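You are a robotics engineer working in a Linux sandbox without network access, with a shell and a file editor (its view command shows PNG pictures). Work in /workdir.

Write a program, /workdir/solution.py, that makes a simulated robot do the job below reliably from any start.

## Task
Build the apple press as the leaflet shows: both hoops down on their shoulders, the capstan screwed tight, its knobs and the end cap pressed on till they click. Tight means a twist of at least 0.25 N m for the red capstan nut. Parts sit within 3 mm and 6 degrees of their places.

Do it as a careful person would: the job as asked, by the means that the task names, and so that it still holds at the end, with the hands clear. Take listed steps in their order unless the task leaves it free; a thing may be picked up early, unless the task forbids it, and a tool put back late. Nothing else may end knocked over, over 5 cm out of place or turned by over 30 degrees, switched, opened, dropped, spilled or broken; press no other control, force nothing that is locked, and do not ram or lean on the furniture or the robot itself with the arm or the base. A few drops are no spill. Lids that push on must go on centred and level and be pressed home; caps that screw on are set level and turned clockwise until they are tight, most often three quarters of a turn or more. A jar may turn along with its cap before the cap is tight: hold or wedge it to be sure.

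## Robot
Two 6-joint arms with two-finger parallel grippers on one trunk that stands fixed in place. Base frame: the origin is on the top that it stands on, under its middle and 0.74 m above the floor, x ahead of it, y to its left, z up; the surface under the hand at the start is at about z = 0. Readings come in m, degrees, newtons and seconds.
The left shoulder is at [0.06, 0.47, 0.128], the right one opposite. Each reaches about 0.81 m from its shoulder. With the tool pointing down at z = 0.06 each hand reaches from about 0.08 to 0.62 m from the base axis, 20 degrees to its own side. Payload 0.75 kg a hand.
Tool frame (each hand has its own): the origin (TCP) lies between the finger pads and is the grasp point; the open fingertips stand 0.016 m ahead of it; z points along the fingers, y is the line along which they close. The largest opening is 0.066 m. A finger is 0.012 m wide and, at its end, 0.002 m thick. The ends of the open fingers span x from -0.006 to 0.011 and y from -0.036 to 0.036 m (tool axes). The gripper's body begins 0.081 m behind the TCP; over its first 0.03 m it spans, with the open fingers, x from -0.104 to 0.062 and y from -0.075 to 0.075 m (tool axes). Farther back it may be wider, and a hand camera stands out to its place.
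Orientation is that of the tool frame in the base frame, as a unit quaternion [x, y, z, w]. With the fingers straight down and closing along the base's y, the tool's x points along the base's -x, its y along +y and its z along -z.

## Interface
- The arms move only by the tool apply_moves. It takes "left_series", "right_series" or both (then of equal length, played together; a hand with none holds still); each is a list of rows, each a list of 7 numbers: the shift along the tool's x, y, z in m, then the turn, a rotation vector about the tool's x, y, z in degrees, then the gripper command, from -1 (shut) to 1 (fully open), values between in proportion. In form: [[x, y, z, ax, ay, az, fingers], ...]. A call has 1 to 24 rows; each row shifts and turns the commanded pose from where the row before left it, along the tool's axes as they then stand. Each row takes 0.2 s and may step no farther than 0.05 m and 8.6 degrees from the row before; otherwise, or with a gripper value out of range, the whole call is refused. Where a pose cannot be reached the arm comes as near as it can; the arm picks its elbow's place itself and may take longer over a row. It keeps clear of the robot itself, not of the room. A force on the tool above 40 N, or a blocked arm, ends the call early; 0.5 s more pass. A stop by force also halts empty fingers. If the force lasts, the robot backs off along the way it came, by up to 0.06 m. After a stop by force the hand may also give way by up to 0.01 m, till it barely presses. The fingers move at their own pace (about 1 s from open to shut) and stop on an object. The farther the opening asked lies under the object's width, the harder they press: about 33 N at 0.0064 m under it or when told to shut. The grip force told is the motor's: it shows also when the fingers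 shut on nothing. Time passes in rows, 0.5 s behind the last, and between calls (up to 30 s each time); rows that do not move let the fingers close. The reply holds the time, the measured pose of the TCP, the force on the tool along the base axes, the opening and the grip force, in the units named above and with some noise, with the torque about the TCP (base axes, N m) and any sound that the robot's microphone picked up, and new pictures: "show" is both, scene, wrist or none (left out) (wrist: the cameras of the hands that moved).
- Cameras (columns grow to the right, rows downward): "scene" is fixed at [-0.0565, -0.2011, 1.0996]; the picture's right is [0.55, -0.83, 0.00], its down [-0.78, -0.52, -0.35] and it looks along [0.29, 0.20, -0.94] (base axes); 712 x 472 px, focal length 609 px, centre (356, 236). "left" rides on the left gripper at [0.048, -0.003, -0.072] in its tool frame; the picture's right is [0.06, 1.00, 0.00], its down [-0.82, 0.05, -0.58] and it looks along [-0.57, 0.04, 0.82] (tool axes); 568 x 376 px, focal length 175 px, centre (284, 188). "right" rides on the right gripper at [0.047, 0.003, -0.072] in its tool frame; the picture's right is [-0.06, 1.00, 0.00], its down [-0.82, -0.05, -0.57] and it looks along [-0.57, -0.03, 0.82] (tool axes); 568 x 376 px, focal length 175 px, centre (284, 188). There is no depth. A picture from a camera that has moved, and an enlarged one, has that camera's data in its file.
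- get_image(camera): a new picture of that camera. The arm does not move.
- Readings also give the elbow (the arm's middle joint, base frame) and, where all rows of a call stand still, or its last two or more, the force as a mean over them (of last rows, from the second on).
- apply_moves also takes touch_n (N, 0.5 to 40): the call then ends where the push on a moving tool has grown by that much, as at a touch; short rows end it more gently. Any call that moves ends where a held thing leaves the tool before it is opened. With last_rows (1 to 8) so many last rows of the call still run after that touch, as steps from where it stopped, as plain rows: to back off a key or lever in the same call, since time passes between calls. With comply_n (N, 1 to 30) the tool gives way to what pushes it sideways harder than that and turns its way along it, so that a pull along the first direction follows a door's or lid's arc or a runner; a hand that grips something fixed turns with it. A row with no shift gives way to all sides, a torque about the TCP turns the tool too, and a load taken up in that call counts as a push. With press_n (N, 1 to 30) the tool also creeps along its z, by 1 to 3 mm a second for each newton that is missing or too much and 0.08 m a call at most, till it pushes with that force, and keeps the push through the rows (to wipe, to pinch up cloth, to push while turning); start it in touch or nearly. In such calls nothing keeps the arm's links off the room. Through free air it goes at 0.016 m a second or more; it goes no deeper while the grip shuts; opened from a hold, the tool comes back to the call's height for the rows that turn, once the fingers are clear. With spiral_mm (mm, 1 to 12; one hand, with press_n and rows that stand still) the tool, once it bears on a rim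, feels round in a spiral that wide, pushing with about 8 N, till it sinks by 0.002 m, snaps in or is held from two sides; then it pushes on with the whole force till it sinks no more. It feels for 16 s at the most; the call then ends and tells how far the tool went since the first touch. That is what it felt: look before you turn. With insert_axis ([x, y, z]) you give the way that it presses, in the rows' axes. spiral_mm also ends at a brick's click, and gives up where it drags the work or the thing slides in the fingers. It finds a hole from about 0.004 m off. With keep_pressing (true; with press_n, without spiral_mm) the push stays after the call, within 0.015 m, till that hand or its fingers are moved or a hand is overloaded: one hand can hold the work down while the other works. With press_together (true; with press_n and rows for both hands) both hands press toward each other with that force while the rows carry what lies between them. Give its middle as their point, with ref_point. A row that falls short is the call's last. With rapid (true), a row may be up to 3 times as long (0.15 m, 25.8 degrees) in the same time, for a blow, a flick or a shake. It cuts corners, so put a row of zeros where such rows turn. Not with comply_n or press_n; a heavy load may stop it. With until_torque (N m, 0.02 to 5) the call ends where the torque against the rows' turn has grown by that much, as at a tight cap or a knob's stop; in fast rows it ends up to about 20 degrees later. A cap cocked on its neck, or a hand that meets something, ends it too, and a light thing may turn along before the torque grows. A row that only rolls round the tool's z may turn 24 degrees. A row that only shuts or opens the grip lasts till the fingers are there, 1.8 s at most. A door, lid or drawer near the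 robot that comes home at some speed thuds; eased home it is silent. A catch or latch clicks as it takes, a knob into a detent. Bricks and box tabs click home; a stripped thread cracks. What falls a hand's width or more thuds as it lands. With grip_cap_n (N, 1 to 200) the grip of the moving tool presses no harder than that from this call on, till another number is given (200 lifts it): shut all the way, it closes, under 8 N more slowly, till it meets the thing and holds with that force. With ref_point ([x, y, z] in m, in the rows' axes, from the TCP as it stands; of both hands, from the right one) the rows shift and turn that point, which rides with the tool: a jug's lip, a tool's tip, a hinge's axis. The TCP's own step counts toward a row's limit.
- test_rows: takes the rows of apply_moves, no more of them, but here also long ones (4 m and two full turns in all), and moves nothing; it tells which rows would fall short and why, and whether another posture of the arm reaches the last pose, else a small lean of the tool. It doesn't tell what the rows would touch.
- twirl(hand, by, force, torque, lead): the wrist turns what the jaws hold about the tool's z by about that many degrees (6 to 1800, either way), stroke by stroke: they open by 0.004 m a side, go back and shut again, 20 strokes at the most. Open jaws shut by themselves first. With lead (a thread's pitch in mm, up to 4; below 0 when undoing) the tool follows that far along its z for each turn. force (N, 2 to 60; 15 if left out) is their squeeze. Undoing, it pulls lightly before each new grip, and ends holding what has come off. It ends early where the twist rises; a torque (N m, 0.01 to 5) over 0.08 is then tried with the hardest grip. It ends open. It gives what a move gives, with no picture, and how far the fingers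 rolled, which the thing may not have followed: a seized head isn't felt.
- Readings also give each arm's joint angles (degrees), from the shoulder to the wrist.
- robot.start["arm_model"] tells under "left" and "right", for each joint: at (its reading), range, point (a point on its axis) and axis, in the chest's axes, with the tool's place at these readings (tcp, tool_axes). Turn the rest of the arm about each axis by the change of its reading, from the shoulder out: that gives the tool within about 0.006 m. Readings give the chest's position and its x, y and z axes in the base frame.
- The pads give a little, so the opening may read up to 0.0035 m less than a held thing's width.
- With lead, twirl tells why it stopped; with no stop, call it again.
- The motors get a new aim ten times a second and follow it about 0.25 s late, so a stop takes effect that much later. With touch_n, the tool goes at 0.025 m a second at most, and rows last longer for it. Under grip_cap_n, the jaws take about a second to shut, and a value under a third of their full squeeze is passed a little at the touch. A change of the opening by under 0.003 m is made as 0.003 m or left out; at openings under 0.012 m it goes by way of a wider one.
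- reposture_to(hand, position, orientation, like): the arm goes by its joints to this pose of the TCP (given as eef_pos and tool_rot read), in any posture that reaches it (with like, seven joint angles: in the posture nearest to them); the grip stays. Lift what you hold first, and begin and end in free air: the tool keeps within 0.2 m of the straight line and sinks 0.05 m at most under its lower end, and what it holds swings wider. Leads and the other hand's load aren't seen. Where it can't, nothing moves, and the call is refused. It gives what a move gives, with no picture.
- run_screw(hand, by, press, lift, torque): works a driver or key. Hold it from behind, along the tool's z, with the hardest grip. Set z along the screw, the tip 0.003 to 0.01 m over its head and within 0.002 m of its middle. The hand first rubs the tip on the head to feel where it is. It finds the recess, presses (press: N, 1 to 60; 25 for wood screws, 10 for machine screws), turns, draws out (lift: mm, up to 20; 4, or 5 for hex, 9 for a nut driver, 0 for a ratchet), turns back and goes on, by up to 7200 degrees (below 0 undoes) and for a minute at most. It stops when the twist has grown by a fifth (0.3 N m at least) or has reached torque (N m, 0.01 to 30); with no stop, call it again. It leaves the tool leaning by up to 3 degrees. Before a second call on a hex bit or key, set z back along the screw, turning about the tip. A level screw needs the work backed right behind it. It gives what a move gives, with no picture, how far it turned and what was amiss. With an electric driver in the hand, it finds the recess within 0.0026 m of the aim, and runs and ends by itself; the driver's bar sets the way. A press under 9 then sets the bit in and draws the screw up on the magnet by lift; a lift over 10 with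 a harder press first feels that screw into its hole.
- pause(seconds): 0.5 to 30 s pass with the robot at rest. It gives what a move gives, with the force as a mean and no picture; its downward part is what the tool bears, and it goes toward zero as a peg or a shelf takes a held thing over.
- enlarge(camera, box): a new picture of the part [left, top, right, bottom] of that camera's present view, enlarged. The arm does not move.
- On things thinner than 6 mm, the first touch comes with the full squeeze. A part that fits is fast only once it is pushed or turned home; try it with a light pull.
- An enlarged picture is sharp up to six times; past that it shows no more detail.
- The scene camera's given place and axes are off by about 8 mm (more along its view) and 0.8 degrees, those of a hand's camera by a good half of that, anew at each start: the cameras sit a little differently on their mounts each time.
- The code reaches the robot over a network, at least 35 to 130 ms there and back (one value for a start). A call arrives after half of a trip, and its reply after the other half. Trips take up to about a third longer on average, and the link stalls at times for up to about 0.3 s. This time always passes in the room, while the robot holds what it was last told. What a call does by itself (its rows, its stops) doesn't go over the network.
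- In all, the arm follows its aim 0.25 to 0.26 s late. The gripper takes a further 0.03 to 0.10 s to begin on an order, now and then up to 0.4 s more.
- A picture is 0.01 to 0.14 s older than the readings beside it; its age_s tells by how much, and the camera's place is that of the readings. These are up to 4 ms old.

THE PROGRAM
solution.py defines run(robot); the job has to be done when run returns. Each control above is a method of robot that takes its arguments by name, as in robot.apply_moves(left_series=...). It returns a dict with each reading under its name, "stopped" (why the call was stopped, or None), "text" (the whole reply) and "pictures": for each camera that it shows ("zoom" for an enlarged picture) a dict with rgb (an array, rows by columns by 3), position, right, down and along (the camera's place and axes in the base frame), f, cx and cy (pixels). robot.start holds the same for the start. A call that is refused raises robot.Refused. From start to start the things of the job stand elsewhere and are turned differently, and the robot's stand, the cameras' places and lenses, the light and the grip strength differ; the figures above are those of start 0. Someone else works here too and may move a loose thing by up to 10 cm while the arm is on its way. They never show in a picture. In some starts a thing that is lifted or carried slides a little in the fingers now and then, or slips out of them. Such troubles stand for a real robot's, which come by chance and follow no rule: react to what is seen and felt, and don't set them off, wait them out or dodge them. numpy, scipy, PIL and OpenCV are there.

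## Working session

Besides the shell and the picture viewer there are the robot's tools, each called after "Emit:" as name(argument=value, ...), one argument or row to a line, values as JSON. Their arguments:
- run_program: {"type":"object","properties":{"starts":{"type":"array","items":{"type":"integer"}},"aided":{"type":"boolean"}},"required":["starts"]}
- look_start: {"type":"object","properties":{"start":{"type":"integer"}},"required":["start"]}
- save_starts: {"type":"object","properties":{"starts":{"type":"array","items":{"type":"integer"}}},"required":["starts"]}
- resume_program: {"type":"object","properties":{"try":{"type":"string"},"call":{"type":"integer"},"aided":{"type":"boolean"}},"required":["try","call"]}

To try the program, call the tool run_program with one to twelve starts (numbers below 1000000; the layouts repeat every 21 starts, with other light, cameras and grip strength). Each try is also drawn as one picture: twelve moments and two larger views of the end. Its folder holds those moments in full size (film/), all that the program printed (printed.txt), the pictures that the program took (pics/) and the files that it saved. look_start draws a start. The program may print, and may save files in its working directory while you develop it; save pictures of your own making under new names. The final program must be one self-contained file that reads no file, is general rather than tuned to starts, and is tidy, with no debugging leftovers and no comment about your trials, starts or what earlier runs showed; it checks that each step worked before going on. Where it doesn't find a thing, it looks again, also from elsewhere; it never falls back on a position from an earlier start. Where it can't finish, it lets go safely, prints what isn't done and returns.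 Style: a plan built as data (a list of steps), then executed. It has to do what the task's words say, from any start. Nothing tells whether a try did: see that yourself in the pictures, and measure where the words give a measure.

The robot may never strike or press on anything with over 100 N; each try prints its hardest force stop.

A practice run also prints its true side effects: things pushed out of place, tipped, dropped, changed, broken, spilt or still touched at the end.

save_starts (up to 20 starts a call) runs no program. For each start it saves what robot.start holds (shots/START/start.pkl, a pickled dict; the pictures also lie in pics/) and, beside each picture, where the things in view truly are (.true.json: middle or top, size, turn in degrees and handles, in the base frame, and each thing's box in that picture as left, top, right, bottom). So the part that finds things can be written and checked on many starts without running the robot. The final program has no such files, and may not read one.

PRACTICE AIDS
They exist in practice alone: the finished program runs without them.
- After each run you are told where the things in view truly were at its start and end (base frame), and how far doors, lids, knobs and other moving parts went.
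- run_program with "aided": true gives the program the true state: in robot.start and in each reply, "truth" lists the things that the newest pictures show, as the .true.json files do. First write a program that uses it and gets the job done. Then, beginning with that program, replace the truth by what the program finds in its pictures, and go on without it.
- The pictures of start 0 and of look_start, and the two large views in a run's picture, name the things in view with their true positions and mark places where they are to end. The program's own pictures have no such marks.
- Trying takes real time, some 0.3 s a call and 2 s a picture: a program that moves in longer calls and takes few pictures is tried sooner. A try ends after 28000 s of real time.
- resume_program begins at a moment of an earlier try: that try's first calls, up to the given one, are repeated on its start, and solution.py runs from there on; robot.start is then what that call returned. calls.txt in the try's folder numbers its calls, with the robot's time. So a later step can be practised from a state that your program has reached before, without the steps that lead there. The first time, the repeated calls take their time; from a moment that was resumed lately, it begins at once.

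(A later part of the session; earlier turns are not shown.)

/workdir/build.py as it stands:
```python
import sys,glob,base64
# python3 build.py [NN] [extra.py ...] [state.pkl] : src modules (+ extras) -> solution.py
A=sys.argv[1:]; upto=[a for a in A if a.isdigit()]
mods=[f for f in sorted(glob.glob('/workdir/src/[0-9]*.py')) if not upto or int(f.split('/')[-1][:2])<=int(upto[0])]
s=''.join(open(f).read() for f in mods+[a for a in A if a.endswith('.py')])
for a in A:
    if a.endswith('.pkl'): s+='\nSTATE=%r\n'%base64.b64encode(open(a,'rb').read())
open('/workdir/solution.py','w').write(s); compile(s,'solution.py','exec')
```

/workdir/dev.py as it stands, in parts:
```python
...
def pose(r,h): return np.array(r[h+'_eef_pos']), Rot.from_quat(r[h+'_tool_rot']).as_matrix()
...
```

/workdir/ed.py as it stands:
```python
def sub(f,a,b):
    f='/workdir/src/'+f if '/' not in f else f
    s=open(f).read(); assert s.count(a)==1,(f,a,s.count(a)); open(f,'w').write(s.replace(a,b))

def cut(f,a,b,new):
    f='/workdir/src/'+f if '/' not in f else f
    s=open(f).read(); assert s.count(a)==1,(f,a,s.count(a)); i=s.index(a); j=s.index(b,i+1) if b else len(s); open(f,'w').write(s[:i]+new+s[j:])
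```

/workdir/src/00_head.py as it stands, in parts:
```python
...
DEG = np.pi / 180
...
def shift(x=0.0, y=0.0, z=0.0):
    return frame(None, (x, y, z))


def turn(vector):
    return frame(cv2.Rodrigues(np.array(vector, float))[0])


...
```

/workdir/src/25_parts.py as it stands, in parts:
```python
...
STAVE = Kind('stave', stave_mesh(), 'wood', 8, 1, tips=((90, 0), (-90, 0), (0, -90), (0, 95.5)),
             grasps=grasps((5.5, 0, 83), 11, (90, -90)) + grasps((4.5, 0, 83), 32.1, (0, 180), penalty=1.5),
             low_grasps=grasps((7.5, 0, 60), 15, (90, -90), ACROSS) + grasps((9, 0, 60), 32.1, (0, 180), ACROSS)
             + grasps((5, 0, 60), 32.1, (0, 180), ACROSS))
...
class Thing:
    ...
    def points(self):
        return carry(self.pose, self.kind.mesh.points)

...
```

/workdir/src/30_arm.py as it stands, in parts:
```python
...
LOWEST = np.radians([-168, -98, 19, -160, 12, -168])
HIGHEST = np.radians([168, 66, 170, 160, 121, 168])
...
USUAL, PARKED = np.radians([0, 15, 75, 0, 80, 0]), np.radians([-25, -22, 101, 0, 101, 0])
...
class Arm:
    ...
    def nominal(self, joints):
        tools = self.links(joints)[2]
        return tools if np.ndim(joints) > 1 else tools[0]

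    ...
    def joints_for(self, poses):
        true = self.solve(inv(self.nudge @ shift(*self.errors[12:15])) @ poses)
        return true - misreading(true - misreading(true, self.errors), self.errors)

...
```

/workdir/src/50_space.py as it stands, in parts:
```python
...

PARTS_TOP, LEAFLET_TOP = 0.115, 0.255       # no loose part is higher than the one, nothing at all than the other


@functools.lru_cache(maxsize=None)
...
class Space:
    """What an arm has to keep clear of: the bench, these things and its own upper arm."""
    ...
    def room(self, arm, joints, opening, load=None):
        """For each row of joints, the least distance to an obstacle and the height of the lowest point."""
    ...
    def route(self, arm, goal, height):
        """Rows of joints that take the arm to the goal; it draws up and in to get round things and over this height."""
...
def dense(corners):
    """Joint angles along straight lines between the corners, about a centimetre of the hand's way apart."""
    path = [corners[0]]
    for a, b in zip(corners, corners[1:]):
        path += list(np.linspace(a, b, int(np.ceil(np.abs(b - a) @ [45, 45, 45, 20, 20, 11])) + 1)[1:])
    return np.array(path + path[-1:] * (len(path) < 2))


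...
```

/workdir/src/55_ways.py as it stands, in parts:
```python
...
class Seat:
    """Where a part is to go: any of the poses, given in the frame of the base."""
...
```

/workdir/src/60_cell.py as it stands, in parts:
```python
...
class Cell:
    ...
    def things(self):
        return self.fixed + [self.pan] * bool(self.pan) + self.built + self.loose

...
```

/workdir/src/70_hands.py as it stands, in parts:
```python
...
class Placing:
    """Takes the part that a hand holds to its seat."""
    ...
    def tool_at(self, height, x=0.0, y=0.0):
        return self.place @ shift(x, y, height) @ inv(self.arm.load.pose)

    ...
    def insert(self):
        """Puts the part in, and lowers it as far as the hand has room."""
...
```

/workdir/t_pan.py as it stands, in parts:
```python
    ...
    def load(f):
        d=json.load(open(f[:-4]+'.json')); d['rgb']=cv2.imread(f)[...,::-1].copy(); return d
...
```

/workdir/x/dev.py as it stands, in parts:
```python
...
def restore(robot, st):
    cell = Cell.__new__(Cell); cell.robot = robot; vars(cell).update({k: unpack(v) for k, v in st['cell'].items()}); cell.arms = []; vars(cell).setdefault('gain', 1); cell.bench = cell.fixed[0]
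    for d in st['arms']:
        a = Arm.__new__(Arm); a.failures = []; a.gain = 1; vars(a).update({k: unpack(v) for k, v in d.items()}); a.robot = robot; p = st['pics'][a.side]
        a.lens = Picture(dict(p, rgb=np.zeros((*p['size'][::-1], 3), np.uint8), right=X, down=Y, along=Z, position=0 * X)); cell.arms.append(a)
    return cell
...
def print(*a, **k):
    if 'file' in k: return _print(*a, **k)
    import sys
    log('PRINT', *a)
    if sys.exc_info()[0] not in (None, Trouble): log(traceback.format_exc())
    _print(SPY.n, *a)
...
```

Emit:
run_program(
  starts=[86,87,88,89,90,91,92,93],
  aided=true,
)

```text
start 86: the program ran to its end; ended at 130 s after 111 calls; force stops 0; side effects: ap stave5 is still touched; picture: runs/067_start86/film.png
truly, at the start (base frame, m): red press pan middle [0.345, 0.06, 0.086], turned -90.0 degrees; oak stave middle [0.341, 0.466, 0.049], turned -132.0 degrees; oak stave middle [0.423, 0.41, 0.049], turned 31.0 degrees; oak stave middle [0.522, 0.177, 0.049], turned -155.0 degrees; oak stave middle [0.191, 0.078, 0.049], turned -27.0 degrees; oak stave middle [0.061, 0.222, 0.049], turned 118.0 degrees; oak stave middle [0.218, 0.498, 0.049], turned 41.0 degrees; oak stave middle [0.09, 0.0, 0.049], turned 117.0 degrees; oak stave middle [0.357, 0.342, 0.049], turned -179.0 degrees; steel drain plate middle [0.217, -0.116, 0.009], turned -72.0 degrees; black hoop middle [0.307, -0.354, 0.009], turned -143.0 degrees; silver hoop middle [0.46, 0.279, 0.007], turned 83.0 degrees; wooden press plate middle [0.375, -0.191, 0.014], turned 109.0 degrees; round beech block middle [0.141, 0.177, 0.014], turned 33.0 degrees; round beech block middle [0.517, 0.002, 0.014], turned -174.0 degrees; brass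 thrust washer middle [0.333, -0.073, 0.005], turned -32.0 degrees
truly, at the end (base frame, m): red press pan middle [0.345, 0.06, 0.086], turned -90.0 degrees; oak stave middle [0.341, 0.466, 0.049], turned -132.0 degrees; oak stave middle [0.423, 0.41, 0.049], turned 31.0 degrees; oak stave middle [0.522, 0.177, 0.049], turned -155.0 degrees; oak stave middle [0.191, 0.078, 0.049], turned -27.0 degrees; oak stave middle [0.061, 0.222, 0.049], turned 118.0 degrees; oak stave middle [0.219, 0.5, 0.083], turned 41.0 degrees; oak stave middle [0.09, 0.0, 0.049], turned 117.0 degrees; oak stave middle [0.357, 0.342, 0.049], turned -179.0 degrees; steel drain plate middle [0.217, -0.116, 0.009], turned -72.0 degrees; black hoop middle [0.307, -0.354, 0.009], turned -143.0 degrees; silver hoop middle [0.46, 0.279, 0.007], turned 83.0 degrees; wooden press plate middle [0.375, -0.191, 0.014], turned 109.0 degrees; round beech block middle [0.141, 0.177, 0.014], turned 33.0 degrees; round beech block middle [0.517, 0.002, 0.014], turned -174.0 degrees; brass thrust washer middle [0.333, -0.073, 0.005], turned -32.0 degrees
100 heap at [ 0.16 -0.24] rests 2 4 cross 114 along 0.016
111 EXC Trouble('there is no free way')

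start 87: the program ran to its end; ended at 476 s after 330 calls; force stops 0; side effects: none; picture: runs/067_start87/film.png
truly, at the start (base frame, m): red press pan middle [0.353, 0.02, 0.086], turned -87.0 degrees; oak stave middle [0.449, 0.16, 0.049], turned -39.0 degrees; oak stave middle [0.206, 0.086, 0.049], turned 49.0 degrees; oak stave middle [0.134, 0.113, 0.049], turned -152.0 degrees; oak stave middle [0.141, -0.143, 0.049], turned -85.0 degrees; oak stave middle [0.498, 0.203, 0.049], turned 85.0 degrees; oak stave middle [0.46, 0.26, 0.049], turned -93.0 degrees; oak stave middle [0.069, 0.149, 0.049], turned 82.0 degrees; oak stave middle [0.405, 0.27, 0.049], turned -77.0 degrees; steel drain plate middle [0.113, -0.017, 0.009], turned 20.0 degrees; black hoop middle [0.213, -0.32, 0.009], turned 162.0 degrees; silver hoop middle [0.445, 0.399, 0.007], turned -40.0 degrees; wooden press plate middle [0.435, -0.14, 0.014], turned -85.0 degrees; round beech block middle [0.37, 0.164, 0.014], turned -81.0 degrees; round beech block middle [0.504, 0.042, 0.014], turned -82.0 degrees; brass thrust washer middle [0.142, -0.201, 0.005], turned 88.0 degrees
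truly, at the end (base frame, m): red press pan middle [0.353, 0.02, 0.086], turned -87.0 degrees; oak stave middle [0.449, 0.16, 0.049], turned -39.0 degrees; oak stave middle [0.206, 0.086, 0.049], turned 49.0 degrees; oak stave middle [0.36, 0.076, 0.075], turned 3.0 degrees; oak stave middle [0.4, 0.061, 0.075], turned -43.0 degrees; oak stave middle [0.498, 0.203, 0.049], turned 85.0 degrees; oak stave middle [0.46, 0.26, 0.049], turned -93.0 degrees; oak stave middle [0.069, 0.149, 0.049], turned 82.0 degrees; oak stave middle [0.405, 0.27, 0.049], turned -77.0 degrees; steel drain plate middle [0.113, -0.017, 0.009], turned 20.0 degrees; black hoop middle [0.213, -0.32, 0.009], turned 162.0 degrees; silver hoop middle [0.445, 0.399, 0.007], turned -40.0 degrees; wooden press plate middle [0.435, -0.14, 0.014], turned -85.0 degrees; round beech block middle [0.37, 0.164, 0.014], turned -81.0 degrees; round beech block middle [0.504, 0.042, 0.014], turned -82.0 degrees; brass thrust washer middle [0.142, -0.201, 0.005], turned 88.0 degrees
102 heap at [ 0.34 -0.24] rests 2 3 cross 92 along 0.021
144 truth [([369.0, -278.0, 28.0], 115), ([342.0, -243.0, 16.0], 90)]
191 seen [(0.69, [337.0, -240.0, 16.0]), (0.45, [496.0, 201.0, 49.0])]
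202 stave 1: the fingers did not get round the stave
325 BOTH IN

start 88: the program ran to its end; ended at 348 s after 228 calls; force stops 0; side effects: none; picture: runs/067_start88/film.png
truly, at the start (base frame, m): red press pan middle [0.345, 0.01, 0.086], turned -90.0 degrees; oak stave middle [0.022, 0.102, 0.049], turned -141.0 degrees; oak stave middle [0.435, 0.432, 0.049], turned 138.0 degrees; oak stave middle [0.15, -0.024, 0.049], turned 90.0 degrees; oak stave middle [0.206, 0.067, 0.049], turned 64.0 degrees; oak stave middle [0.114, 0.072, 0.049], turned 31.0 degrees; oak stave middle [0.435, 0.196, 0.049], turned -164.0 degrees; oak stave middle [0.219, 0.383, 0.049], turned 170.0 degrees; oak stave middle [0.109, 0.123, 0.049], turned -141.0 degrees; steel drain plate middle [0.435, -0.23, 0.009], turned -96.0 degrees; black hoop middle [0.164, -0.301, 0.009], turned 145.0 degrees; silver hoop middle [0.427, 0.301, 0.007], turned -92.0 degrees; wooden press plate middle [0.312, -0.159, 0.014], turned 3.0 degrees; round beech block middle [0.343, 0.442, 0.014], turned 85.0 degrees; round beech block middle [0.493, -0.052, 0.014], turned -20.0 degrees; brass thrust washer middle [0.491, 0.201, 0.005], turned -7.0 degrees
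truly, at the end (base frame, m): red press pan middle [0.345, 0.01, 0.086], turned -90.0 degrees; oak stave middle [0.022, 0.102, 0.049], turned -141.0 degrees; oak stave middle [0.394, 0.049, 0.075], turned -45.0 degrees; oak stave middle [0.15, -0.024, 0.049], turned 90.0 degrees; oak stave middle [0.206, 0.067, 0.049], turned 64.0 degrees; oak stave middle [0.114, 0.072, 0.049], turned 31.0 degrees; oak stave middle [0.435, 0.196, 0.049], turned -164.0 degrees; oak stave middle [0.355, 0.066, 0.075], turned 0.0 degrees; oak stave middle [0.109, 0.123, 0.049], turned -141.0 degrees; steel drain plate middle [0.435, -0.23, 0.009], turned -96.0 degrees; black hoop middle [0.242, -0.334, 0.009], turned 145.0 degrees; silver hoop middle [0.427, 0.301, 0.007], turned -92.0 degrees; wooden press plate middle [0.312, -0.159, 0.014], turned 3.0 degrees; round beech block middle [0.343, 0.442, 0.014], turned 85.0 degrees; round beech block middle [0.493, -0.052, 0.014], turned -20.0 degrees; brass thrust washer middle [0.491, 0.201, 0.005], turned -7.0 degrees
102 heap at [ 0.1  -0.16] rests 3 3 cross 94 along 0.014
146 truth [([131.0, -184.0, 20.0], 77), ([99.0, -168.0, 10.0], 90)]
163 seen [(0.68, [96.0, -166.0, 8.0]), (0.63, [129.0, -184.0, 8.0])]
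223 BOTH IN

start 89: the program ran to its end; ended at 503 s after 304 calls; force stops 0; side effects: none; picture: runs/067_start89/film.png
truly, at the start (base frame, m): red press pan middle [0.351, 0.061, 0.086], turned -91.0 degrees; oak stave middle [0.066, 0.17, 0.049], turned -60.0 degrees; oak stave middle [0.458, 0.472, 0.049], turned 52.0 degrees; oak stave middle [0.219, 0.27, 0.057], turned -90.0 degrees; oak stave middle [0.133, 0.265, 0.049], turned -114.0 degrees; oak stave middle [0.267, 0.495, 0.049], turned -50.0 degrees; oak stave middle [0.415, 0.22, 0.049], turned -7.0 degrees; oak stave middle [0.36, 0.201, 0.049], turned -160.0 degrees; oak stave middle [0.349, 0.485, 0.049], turned 44.0 degrees; steel drain plate middle [0.136, -0.069, 0.009], turned -33.0 degrees; black hoop middle [0.226, -0.354, 0.009], turned -92.0 degrees; silver hoop middle [0.428, 0.348, 0.007], turned -92.0 degrees; wooden press plate middle [0.27, -0.166, 0.014], turned 86.0 degrees; round beech block middle [0.032, 0.305, 0.014], turned 45.0 degrees; round beech block middle [0.495, 0.161, 0.014], turned -94.0 degrees; brass thrust washer middle [0.478, -0.119, 0.005], turned -126.0 degrees
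truly, at the end (base frame, m): red press pan middle [0.351, 0.061, 0.086], turned -91.0 degrees; oak stave middle [0.401, 0.1, 0.075], turned -46.0 degrees; oak stave middle [0.458, 0.472, 0.049], turned 52.0 degrees; oak stave middle [0.219, 0.27, 0.057], turned -90.0 degrees; oak stave middle [0.133, 0.265, 0.049], turned -114.0 degrees; oak stave middle [0.362, 0.117, 0.075], turned -1.0 degrees; oak stave middle [0.415, 0.22, 0.049], turned -7.0 degrees; oak stave middle [0.36, 0.201, 0.049], turned -160.0 degrees; oak stave middle [0.349, 0.485, 0.049], turned 44.0 degrees; steel drain plate middle [0.136, -0.069, 0.009], turned -33.0 degrees; black hoop middle [0.226, -0.354, 0.009], turned -92.0 degrees; silver hoop middle [0.428, 0.348, 0.007], turned -92.0 degrees; wooden press plate middle [0.27, -0.166, 0.014], turned 86.0 degrees; round beech block middle [0.032, 0.305, 0.014], turned 45.0 degrees; round beech block middle [0.495, 0.161, 0.014], turned -94.0 degrees; brass thrust washer middle [0.478, -0.119, 0.005], turned -126.0 degrees
106 heap at [ 0.12 -0.22] rests 1 4 cross 128 along -0.009
176 truth [([90.0, -230.0, 8.0], 96), ([132.0, -232.0, 16.0], 90)]
193 seen [(0.77, [130.0, -234.0, 16.0]), (0.71, [87.0, -233.0, 8.0])]
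299 BOTH IN

start 90: the program ran to its end; ended at 176 s after 131 calls; force stops 0; side effects: ap stave2 is still touched; picture: runs/067_start90/film.png
truly, at the start (base frame, m): red press pan middle [0.245, -0.04, 0.086], turned -90.0 degrees; oak stave middle [-0.051, 0.302, 0.049], turned -18.0 degrees; oak stave middle [0.04, 0.267, 0.049], turned -88.0 degrees; oak stave middle [0.055, 0.176, 0.049], turned -70.0 degrees; oak stave middle [0.263, 0.12, 0.049], turned -153.0 degrees; oak stave middle [0.308, 0.174, 0.049], turned 66.0 degrees; oak stave middle [0.153, 0.254, 0.057], turned -72.0 degrees; oak stave middle [0.406, 0.058, 0.049], turned 126.0 degrees; oak stave middle [0.409, -0.112, 0.049], turned -97.0 degrees; steel drain plate middle [0.145, -0.208, 0.009], turned -86.0 degrees; black hoop middle [0.265, -0.354, 0.009], turned 67.0 degrees; silver hoop middle [0.44, 0.287, 0.007], turned 37.0 degrees; wooden press plate middle [0.3, -0.204, 0.014], turned -86.0 degrees; round beech block middle [0.212, 0.349, 0.014], turned 116.0 degrees; round beech block middle [0.338, 0.101, 0.014], turned 140.0 degrees; brass thrust washer middle [0.1, -0.109, 0.005], turned 82.0 degrees
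truly, at the end (base frame, m): red press pan middle [0.245, -0.04, 0.086], turned -90.0 degrees; oak stave middle [-0.051, 0.302, 0.049], turned -18.0 degrees; oak stave middle [0.04, 0.267, 0.049], turned -88.0 degrees; oak stave middle [0.054, 0.174, 0.083], turned -70.0 degrees; oak stave middle [0.263, 0.12, 0.049], turned -153.0 degrees; oak stave middle [0.308, 0.174, 0.049], turned 66.0 degrees; oak stave middle [0.153, 0.254, 0.057], turned -72.0 degrees; oak stave middle [0.406, 0.058, 0.049], turned 126.0 degrees; oak stave middle [0.301, 0.284, 0.016], turned -68.0 degrees; steel drain plate middle [0.145, -0.208, 0.009], turned -86.0 degrees; black hoop middle [0.265, -0.354, 0.009], turned 67.0 degrees; silver hoop middle [0.44, 0.287, 0.007], turned 37.0 degrees; wooden press plate middle [0.3, -0.204, 0.014], turned -86.0 degrees; round beech block middle [0.212, 0.349, 0.014], turned 116.0 degrees; round beech block middle [0.338, 0.101, 0.014], turned 140.0 degrees; brass thrust washer middle [0.1, -0.109, 0.005], turned 82.0 degrees
100 heap at [0.3  0.29] rests 1 4 cross 125 along -0.002
131 EXC Trouble('there is no free way')

start 91: the program ran to its end; ended at 428 s after 291 calls; force stops 0; side effects: none; picture: runs/067_start91/film.png
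truly, at the start (base frame, m): red press pan middle [0.357, -0.041, 0.086], turned -91.0 degrees; oak stave middle [0.158, 0.172, 0.049], turned -149.0 degrees; oak stave middle [0.114, 0.245, 0.049], turned 86.0 degrees; oak stave middle [0.137, -0.069, 0.049], turned 171.0 degrees; oak stave middle [0.069, 0.287, 0.049], turned 1.0 degrees; oak stave middle [0.424, 0.134, 0.049], turned -76.0 degrees; oak stave middle [0.007, 0.102, 0.049], turned 80.0 degrees; oak stave middle [0.17, 0.237, 0.049], turned 178.0 degrees; oak stave middle [0.213, -0.05, 0.049], turned -140.0 degrees; steel drain plate middle [0.123, 0.091, 0.009], turned -3.0 degrees; black hoop middle [0.271, -0.44, 0.009], turned 125.0 degrees; silver hoop middle [0.525, 0.258, 0.007], turned -2.0 degrees; wooden press plate middle [0.347, -0.229, 0.014], turned -88.0 degrees; round beech block middle [0.356, 0.14, 0.014], turned -80.0 degrees; round beech block middle [0.505, 0.106, 0.014], turned 136.0 degrees; brass thrust washer middle [0.201, -0.244, 0.005], turned 128.0 degrees
truly, at the end (base frame, m): red press pan middle [0.357, -0.041, 0.086], turned -91.0 degrees; oak stave middle [0.408, -0.003, 0.075], turned -46.0 degrees; oak stave middle [0.114, 0.245, 0.049], turned 86.0 degrees; oak stave middle [0.137, -0.069, 0.049], turned 171.0 degrees; oak stave middle [0.069, 0.287, 0.049], turned 1.0 degrees; oak stave middle [0.424, 0.134, 0.049], turned -76.0 degrees; oak stave middle [0.406, -0.082, 0.075], turned -136.0 degrees; oak stave middle [0.17, 0.237, 0.049], turned 178.0 degrees; oak stave middle [0.213, -0.05, 0.049], turned -140.0 degrees; steel drain plate middle [0.123, 0.091, 0.009], turned -3.0 degrees; black hoop middle [0.271, -0.44, 0.009], turned 125.0 degrees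; silver hoop middle [0.525, 0.258, 0.007], turned -2.0 degrees; wooden press plate middle [0.347, -0.229, 0.014], turned -88.0 degrees; round beech block middle [0.356, 0.14, 0.014], turned -80.0 degrees; round beech block middle [0.505, 0.106, 0.014], turned 136.0 degrees; brass thrust washer middle [0.201, -0.244, 0.005], turned 128.0 degrees
102 heap at [ 0.1  -0.27] rests 4 3 cross 111 along -0.006
146 truth [([70.0, -246.0, 22.0], 104), ([94.0, -269.0, 8.0], 96)]
163 seen [(0.51, [95.0, -267.0, 8.0]), (0.5, [73.0, -246.0, 10.0])]
177 stave 1: the pan does not show where it was
286 BOTH IN

start 92: the program ran to its end; ended at 445 s after 295 calls; force stops 0; side effects: none; picture: runs/067_start92/film.png
truly, at the start (base frame, m): red press pan middle [0.354, -0.038, 0.086], turned -87.0 degrees; oak stave middle [0.093, 0.292, 0.049], turned 178.0 degrees; oak stave middle [0.504, 0.086, 0.049], turned -107.0 degrees; oak stave middle [0.128, 0.025, 0.049], turned 130.0 degrees; oak stave middle [0.161, 0.169, 0.049], turned 5.0 degrees; oak stave middle [0.042, 0.17, 0.049], turned -79.0 degrees; oak stave middle [0.522, -0.024, 0.049], turned 68.0 degrees; oak stave middle [0.291, 0.17, 0.057], turned -90.0 degrees; oak stave middle [0.083, 0.239, 0.049], turned 52.0 degrees; steel drain plate middle [0.477, -0.256, 0.009], turned 93.0 degrees; black hoop middle [0.352, -0.375, 0.009], turned -89.0 degrees; silver hoop middle [0.471, 0.3, 0.007], turned -96.0 degrees; wooden press plate middle [0.333, -0.244, 0.014], turned -80.0 degrees; round beech block middle [0.418, 0.109, 0.014], turned 100.0 degrees; round beech block middle [0.516, 0.185, 0.014], turned -94.0 degrees; brass thrust washer middle [0.183, -0.128, 0.005], turned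 -69.0 degrees
truly, at the end (base frame, m): red press pan middle [0.354, -0.038, 0.086], turned -87.0 degrees; oak stave middle [0.401, 0.004, 0.075], turned -42.0 degrees; oak stave middle [0.367, -0.092, 0.075], turned -177.0 degrees; oak stave middle [0.128, 0.025, 0.049], turned 130.0 degrees; oak stave middle [0.161, 0.169, 0.049], turned 5.0 degrees; oak stave middle [0.042, 0.17, 0.049], turned -79.0 degrees; oak stave middle [0.522, -0.024, 0.049], turned 68.0 degrees; oak stave middle [0.291, 0.17, 0.057], turned -90.0 degrees; oak stave middle [0.083, 0.239, 0.049], turned 52.0 degrees; steel drain plate middle [0.477, -0.256, 0.009], turned 93.0 degrees; black hoop middle [0.352, -0.375, 0.009], turned -89.0 degrees; silver hoop middle [0.471, 0.3, 0.007], turned -96.0 degrees; wooden press plate middle [0.381, -0.259, 0.014], turned -74.0 degrees; round beech block middle [0.418, 0.109, 0.014], turned 100.0 degrees; round beech block middle [0.516, 0.185, 0.014], turned -94.0 degrees; brass thrust washer middle [0.183, -0.128, 0.005], turned -69.0 degrees
100 heap at [ 0.17 -0.04] rests 2 1 cross 67 along 0.017
149 truth [([211.0, -58.0, 48.0], 91), ([179.0, -46.0, 16.0], 90), ([128.0, 25.0, 49.0], 0)]
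166 seen [(0.71, [174.0, -44.0, 16.0]), (0.57, [226.0, -51.0, 16.0])]
215 stave 2: a place is out of reach
290 BOTH IN

start 93: the program ran to its end; ended at 489 s after 295 calls; force stops 0; side effects: none; picture: runs/067_start93/film.png
truly, at the start (base frame, m): red press pan middle [0.346, 0.075, 0.086], turned -88.0 degrees; oak stave middle [0.098, 0.149, 0.049], turned -129.0 degrees; oak stave middle [0.194, -0.003, 0.049], turned -161.0 degrees; oak stave middle [0.057, 0.229, 0.049], turned 162.0 degrees; oak stave middle [0.156, 0.242, 0.049], turned 4.0 degrees; oak stave middle [0.152, 0.111, 0.049], turned 164.0 degrees; oak stave middle [0.441, 0.25, 0.049], turned 71.0 degrees; oak stave middle [0.37, 0.404, 0.049], turned 56.0 degrees; oak stave middle [0.213, 0.079, 0.049], turned 83.0 degrees; steel drain plate middle [0.174, -0.113, 0.009], turned -71.0 degrees; black hoop middle [0.151, -0.27, 0.009], turned 113.0 degrees; silver hoop middle [0.516, 0.451, 0.007], turned 127.0 degrees; wooden press plate middle [0.469, -0.276, 0.014], turned -59.0 degrees; round beech block middle [0.361, 0.232, 0.014], turned -100.0 degrees; round beech block middle [0.506, 0.245, 0.014], turned 57.0 degrees; brass thrust washer middle [0.42, -0.148, 0.005], turned 61.0 degrees
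truly, at the end (base frame, m): red press pan middle [0.346, 0.075, 0.086], turned -88.0 degrees; oak stave middle [0.354, 0.131, 0.075], turned 2.0 degrees; oak stave middle [0.394, 0.116, 0.075], turned -43.0 degrees; oak stave middle [0.057, 0.229, 0.049], turned 162.0 degrees; oak stave middle [0.156, 0.242, 0.049], turned 4.0 degrees; oak stave middle [0.152, 0.111, 0.049], turned 164.0 degrees; oak stave middle [0.441, 0.25, 0.049], turned 71.0 degrees; oak stave middle [0.37, 0.404, 0.049], turned 56.0 degrees; oak stave middle [0.213, 0.079, 0.049], turned 83.0 degrees; steel drain plate middle [0.174, -0.113, 0.009], turned -71.0 degrees; black hoop middle [0.151, -0.27, 0.009], turned 113.0 degrees; silver hoop middle [0.516, 0.451, 0.007], turned 127.0 degrees; wooden press plate middle [0.469, -0.276, 0.014], turned -59.0 degrees; round beech block middle [0.361, 0.232, 0.014], turned -100.0 degrees; round beech block middle [0.506, 0.245, 0.014], turned 57.0 degrees; brass thrust washer middle [0.42, -0.148, 0.005], turned 61.0 degrees
100 heap at [ 0.31 -0.28] rests 3 3 cross 55 along -0.002
142 truth [([315.0, -281.0, 10.0], 90), ([321.0, -311.0, 22.0], 101)]
186 seen [(0.63, [311.0, -283.0, 10.0]), (0.63, [310.0, -326.0, 16.0])]
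290 BOTH IN
```

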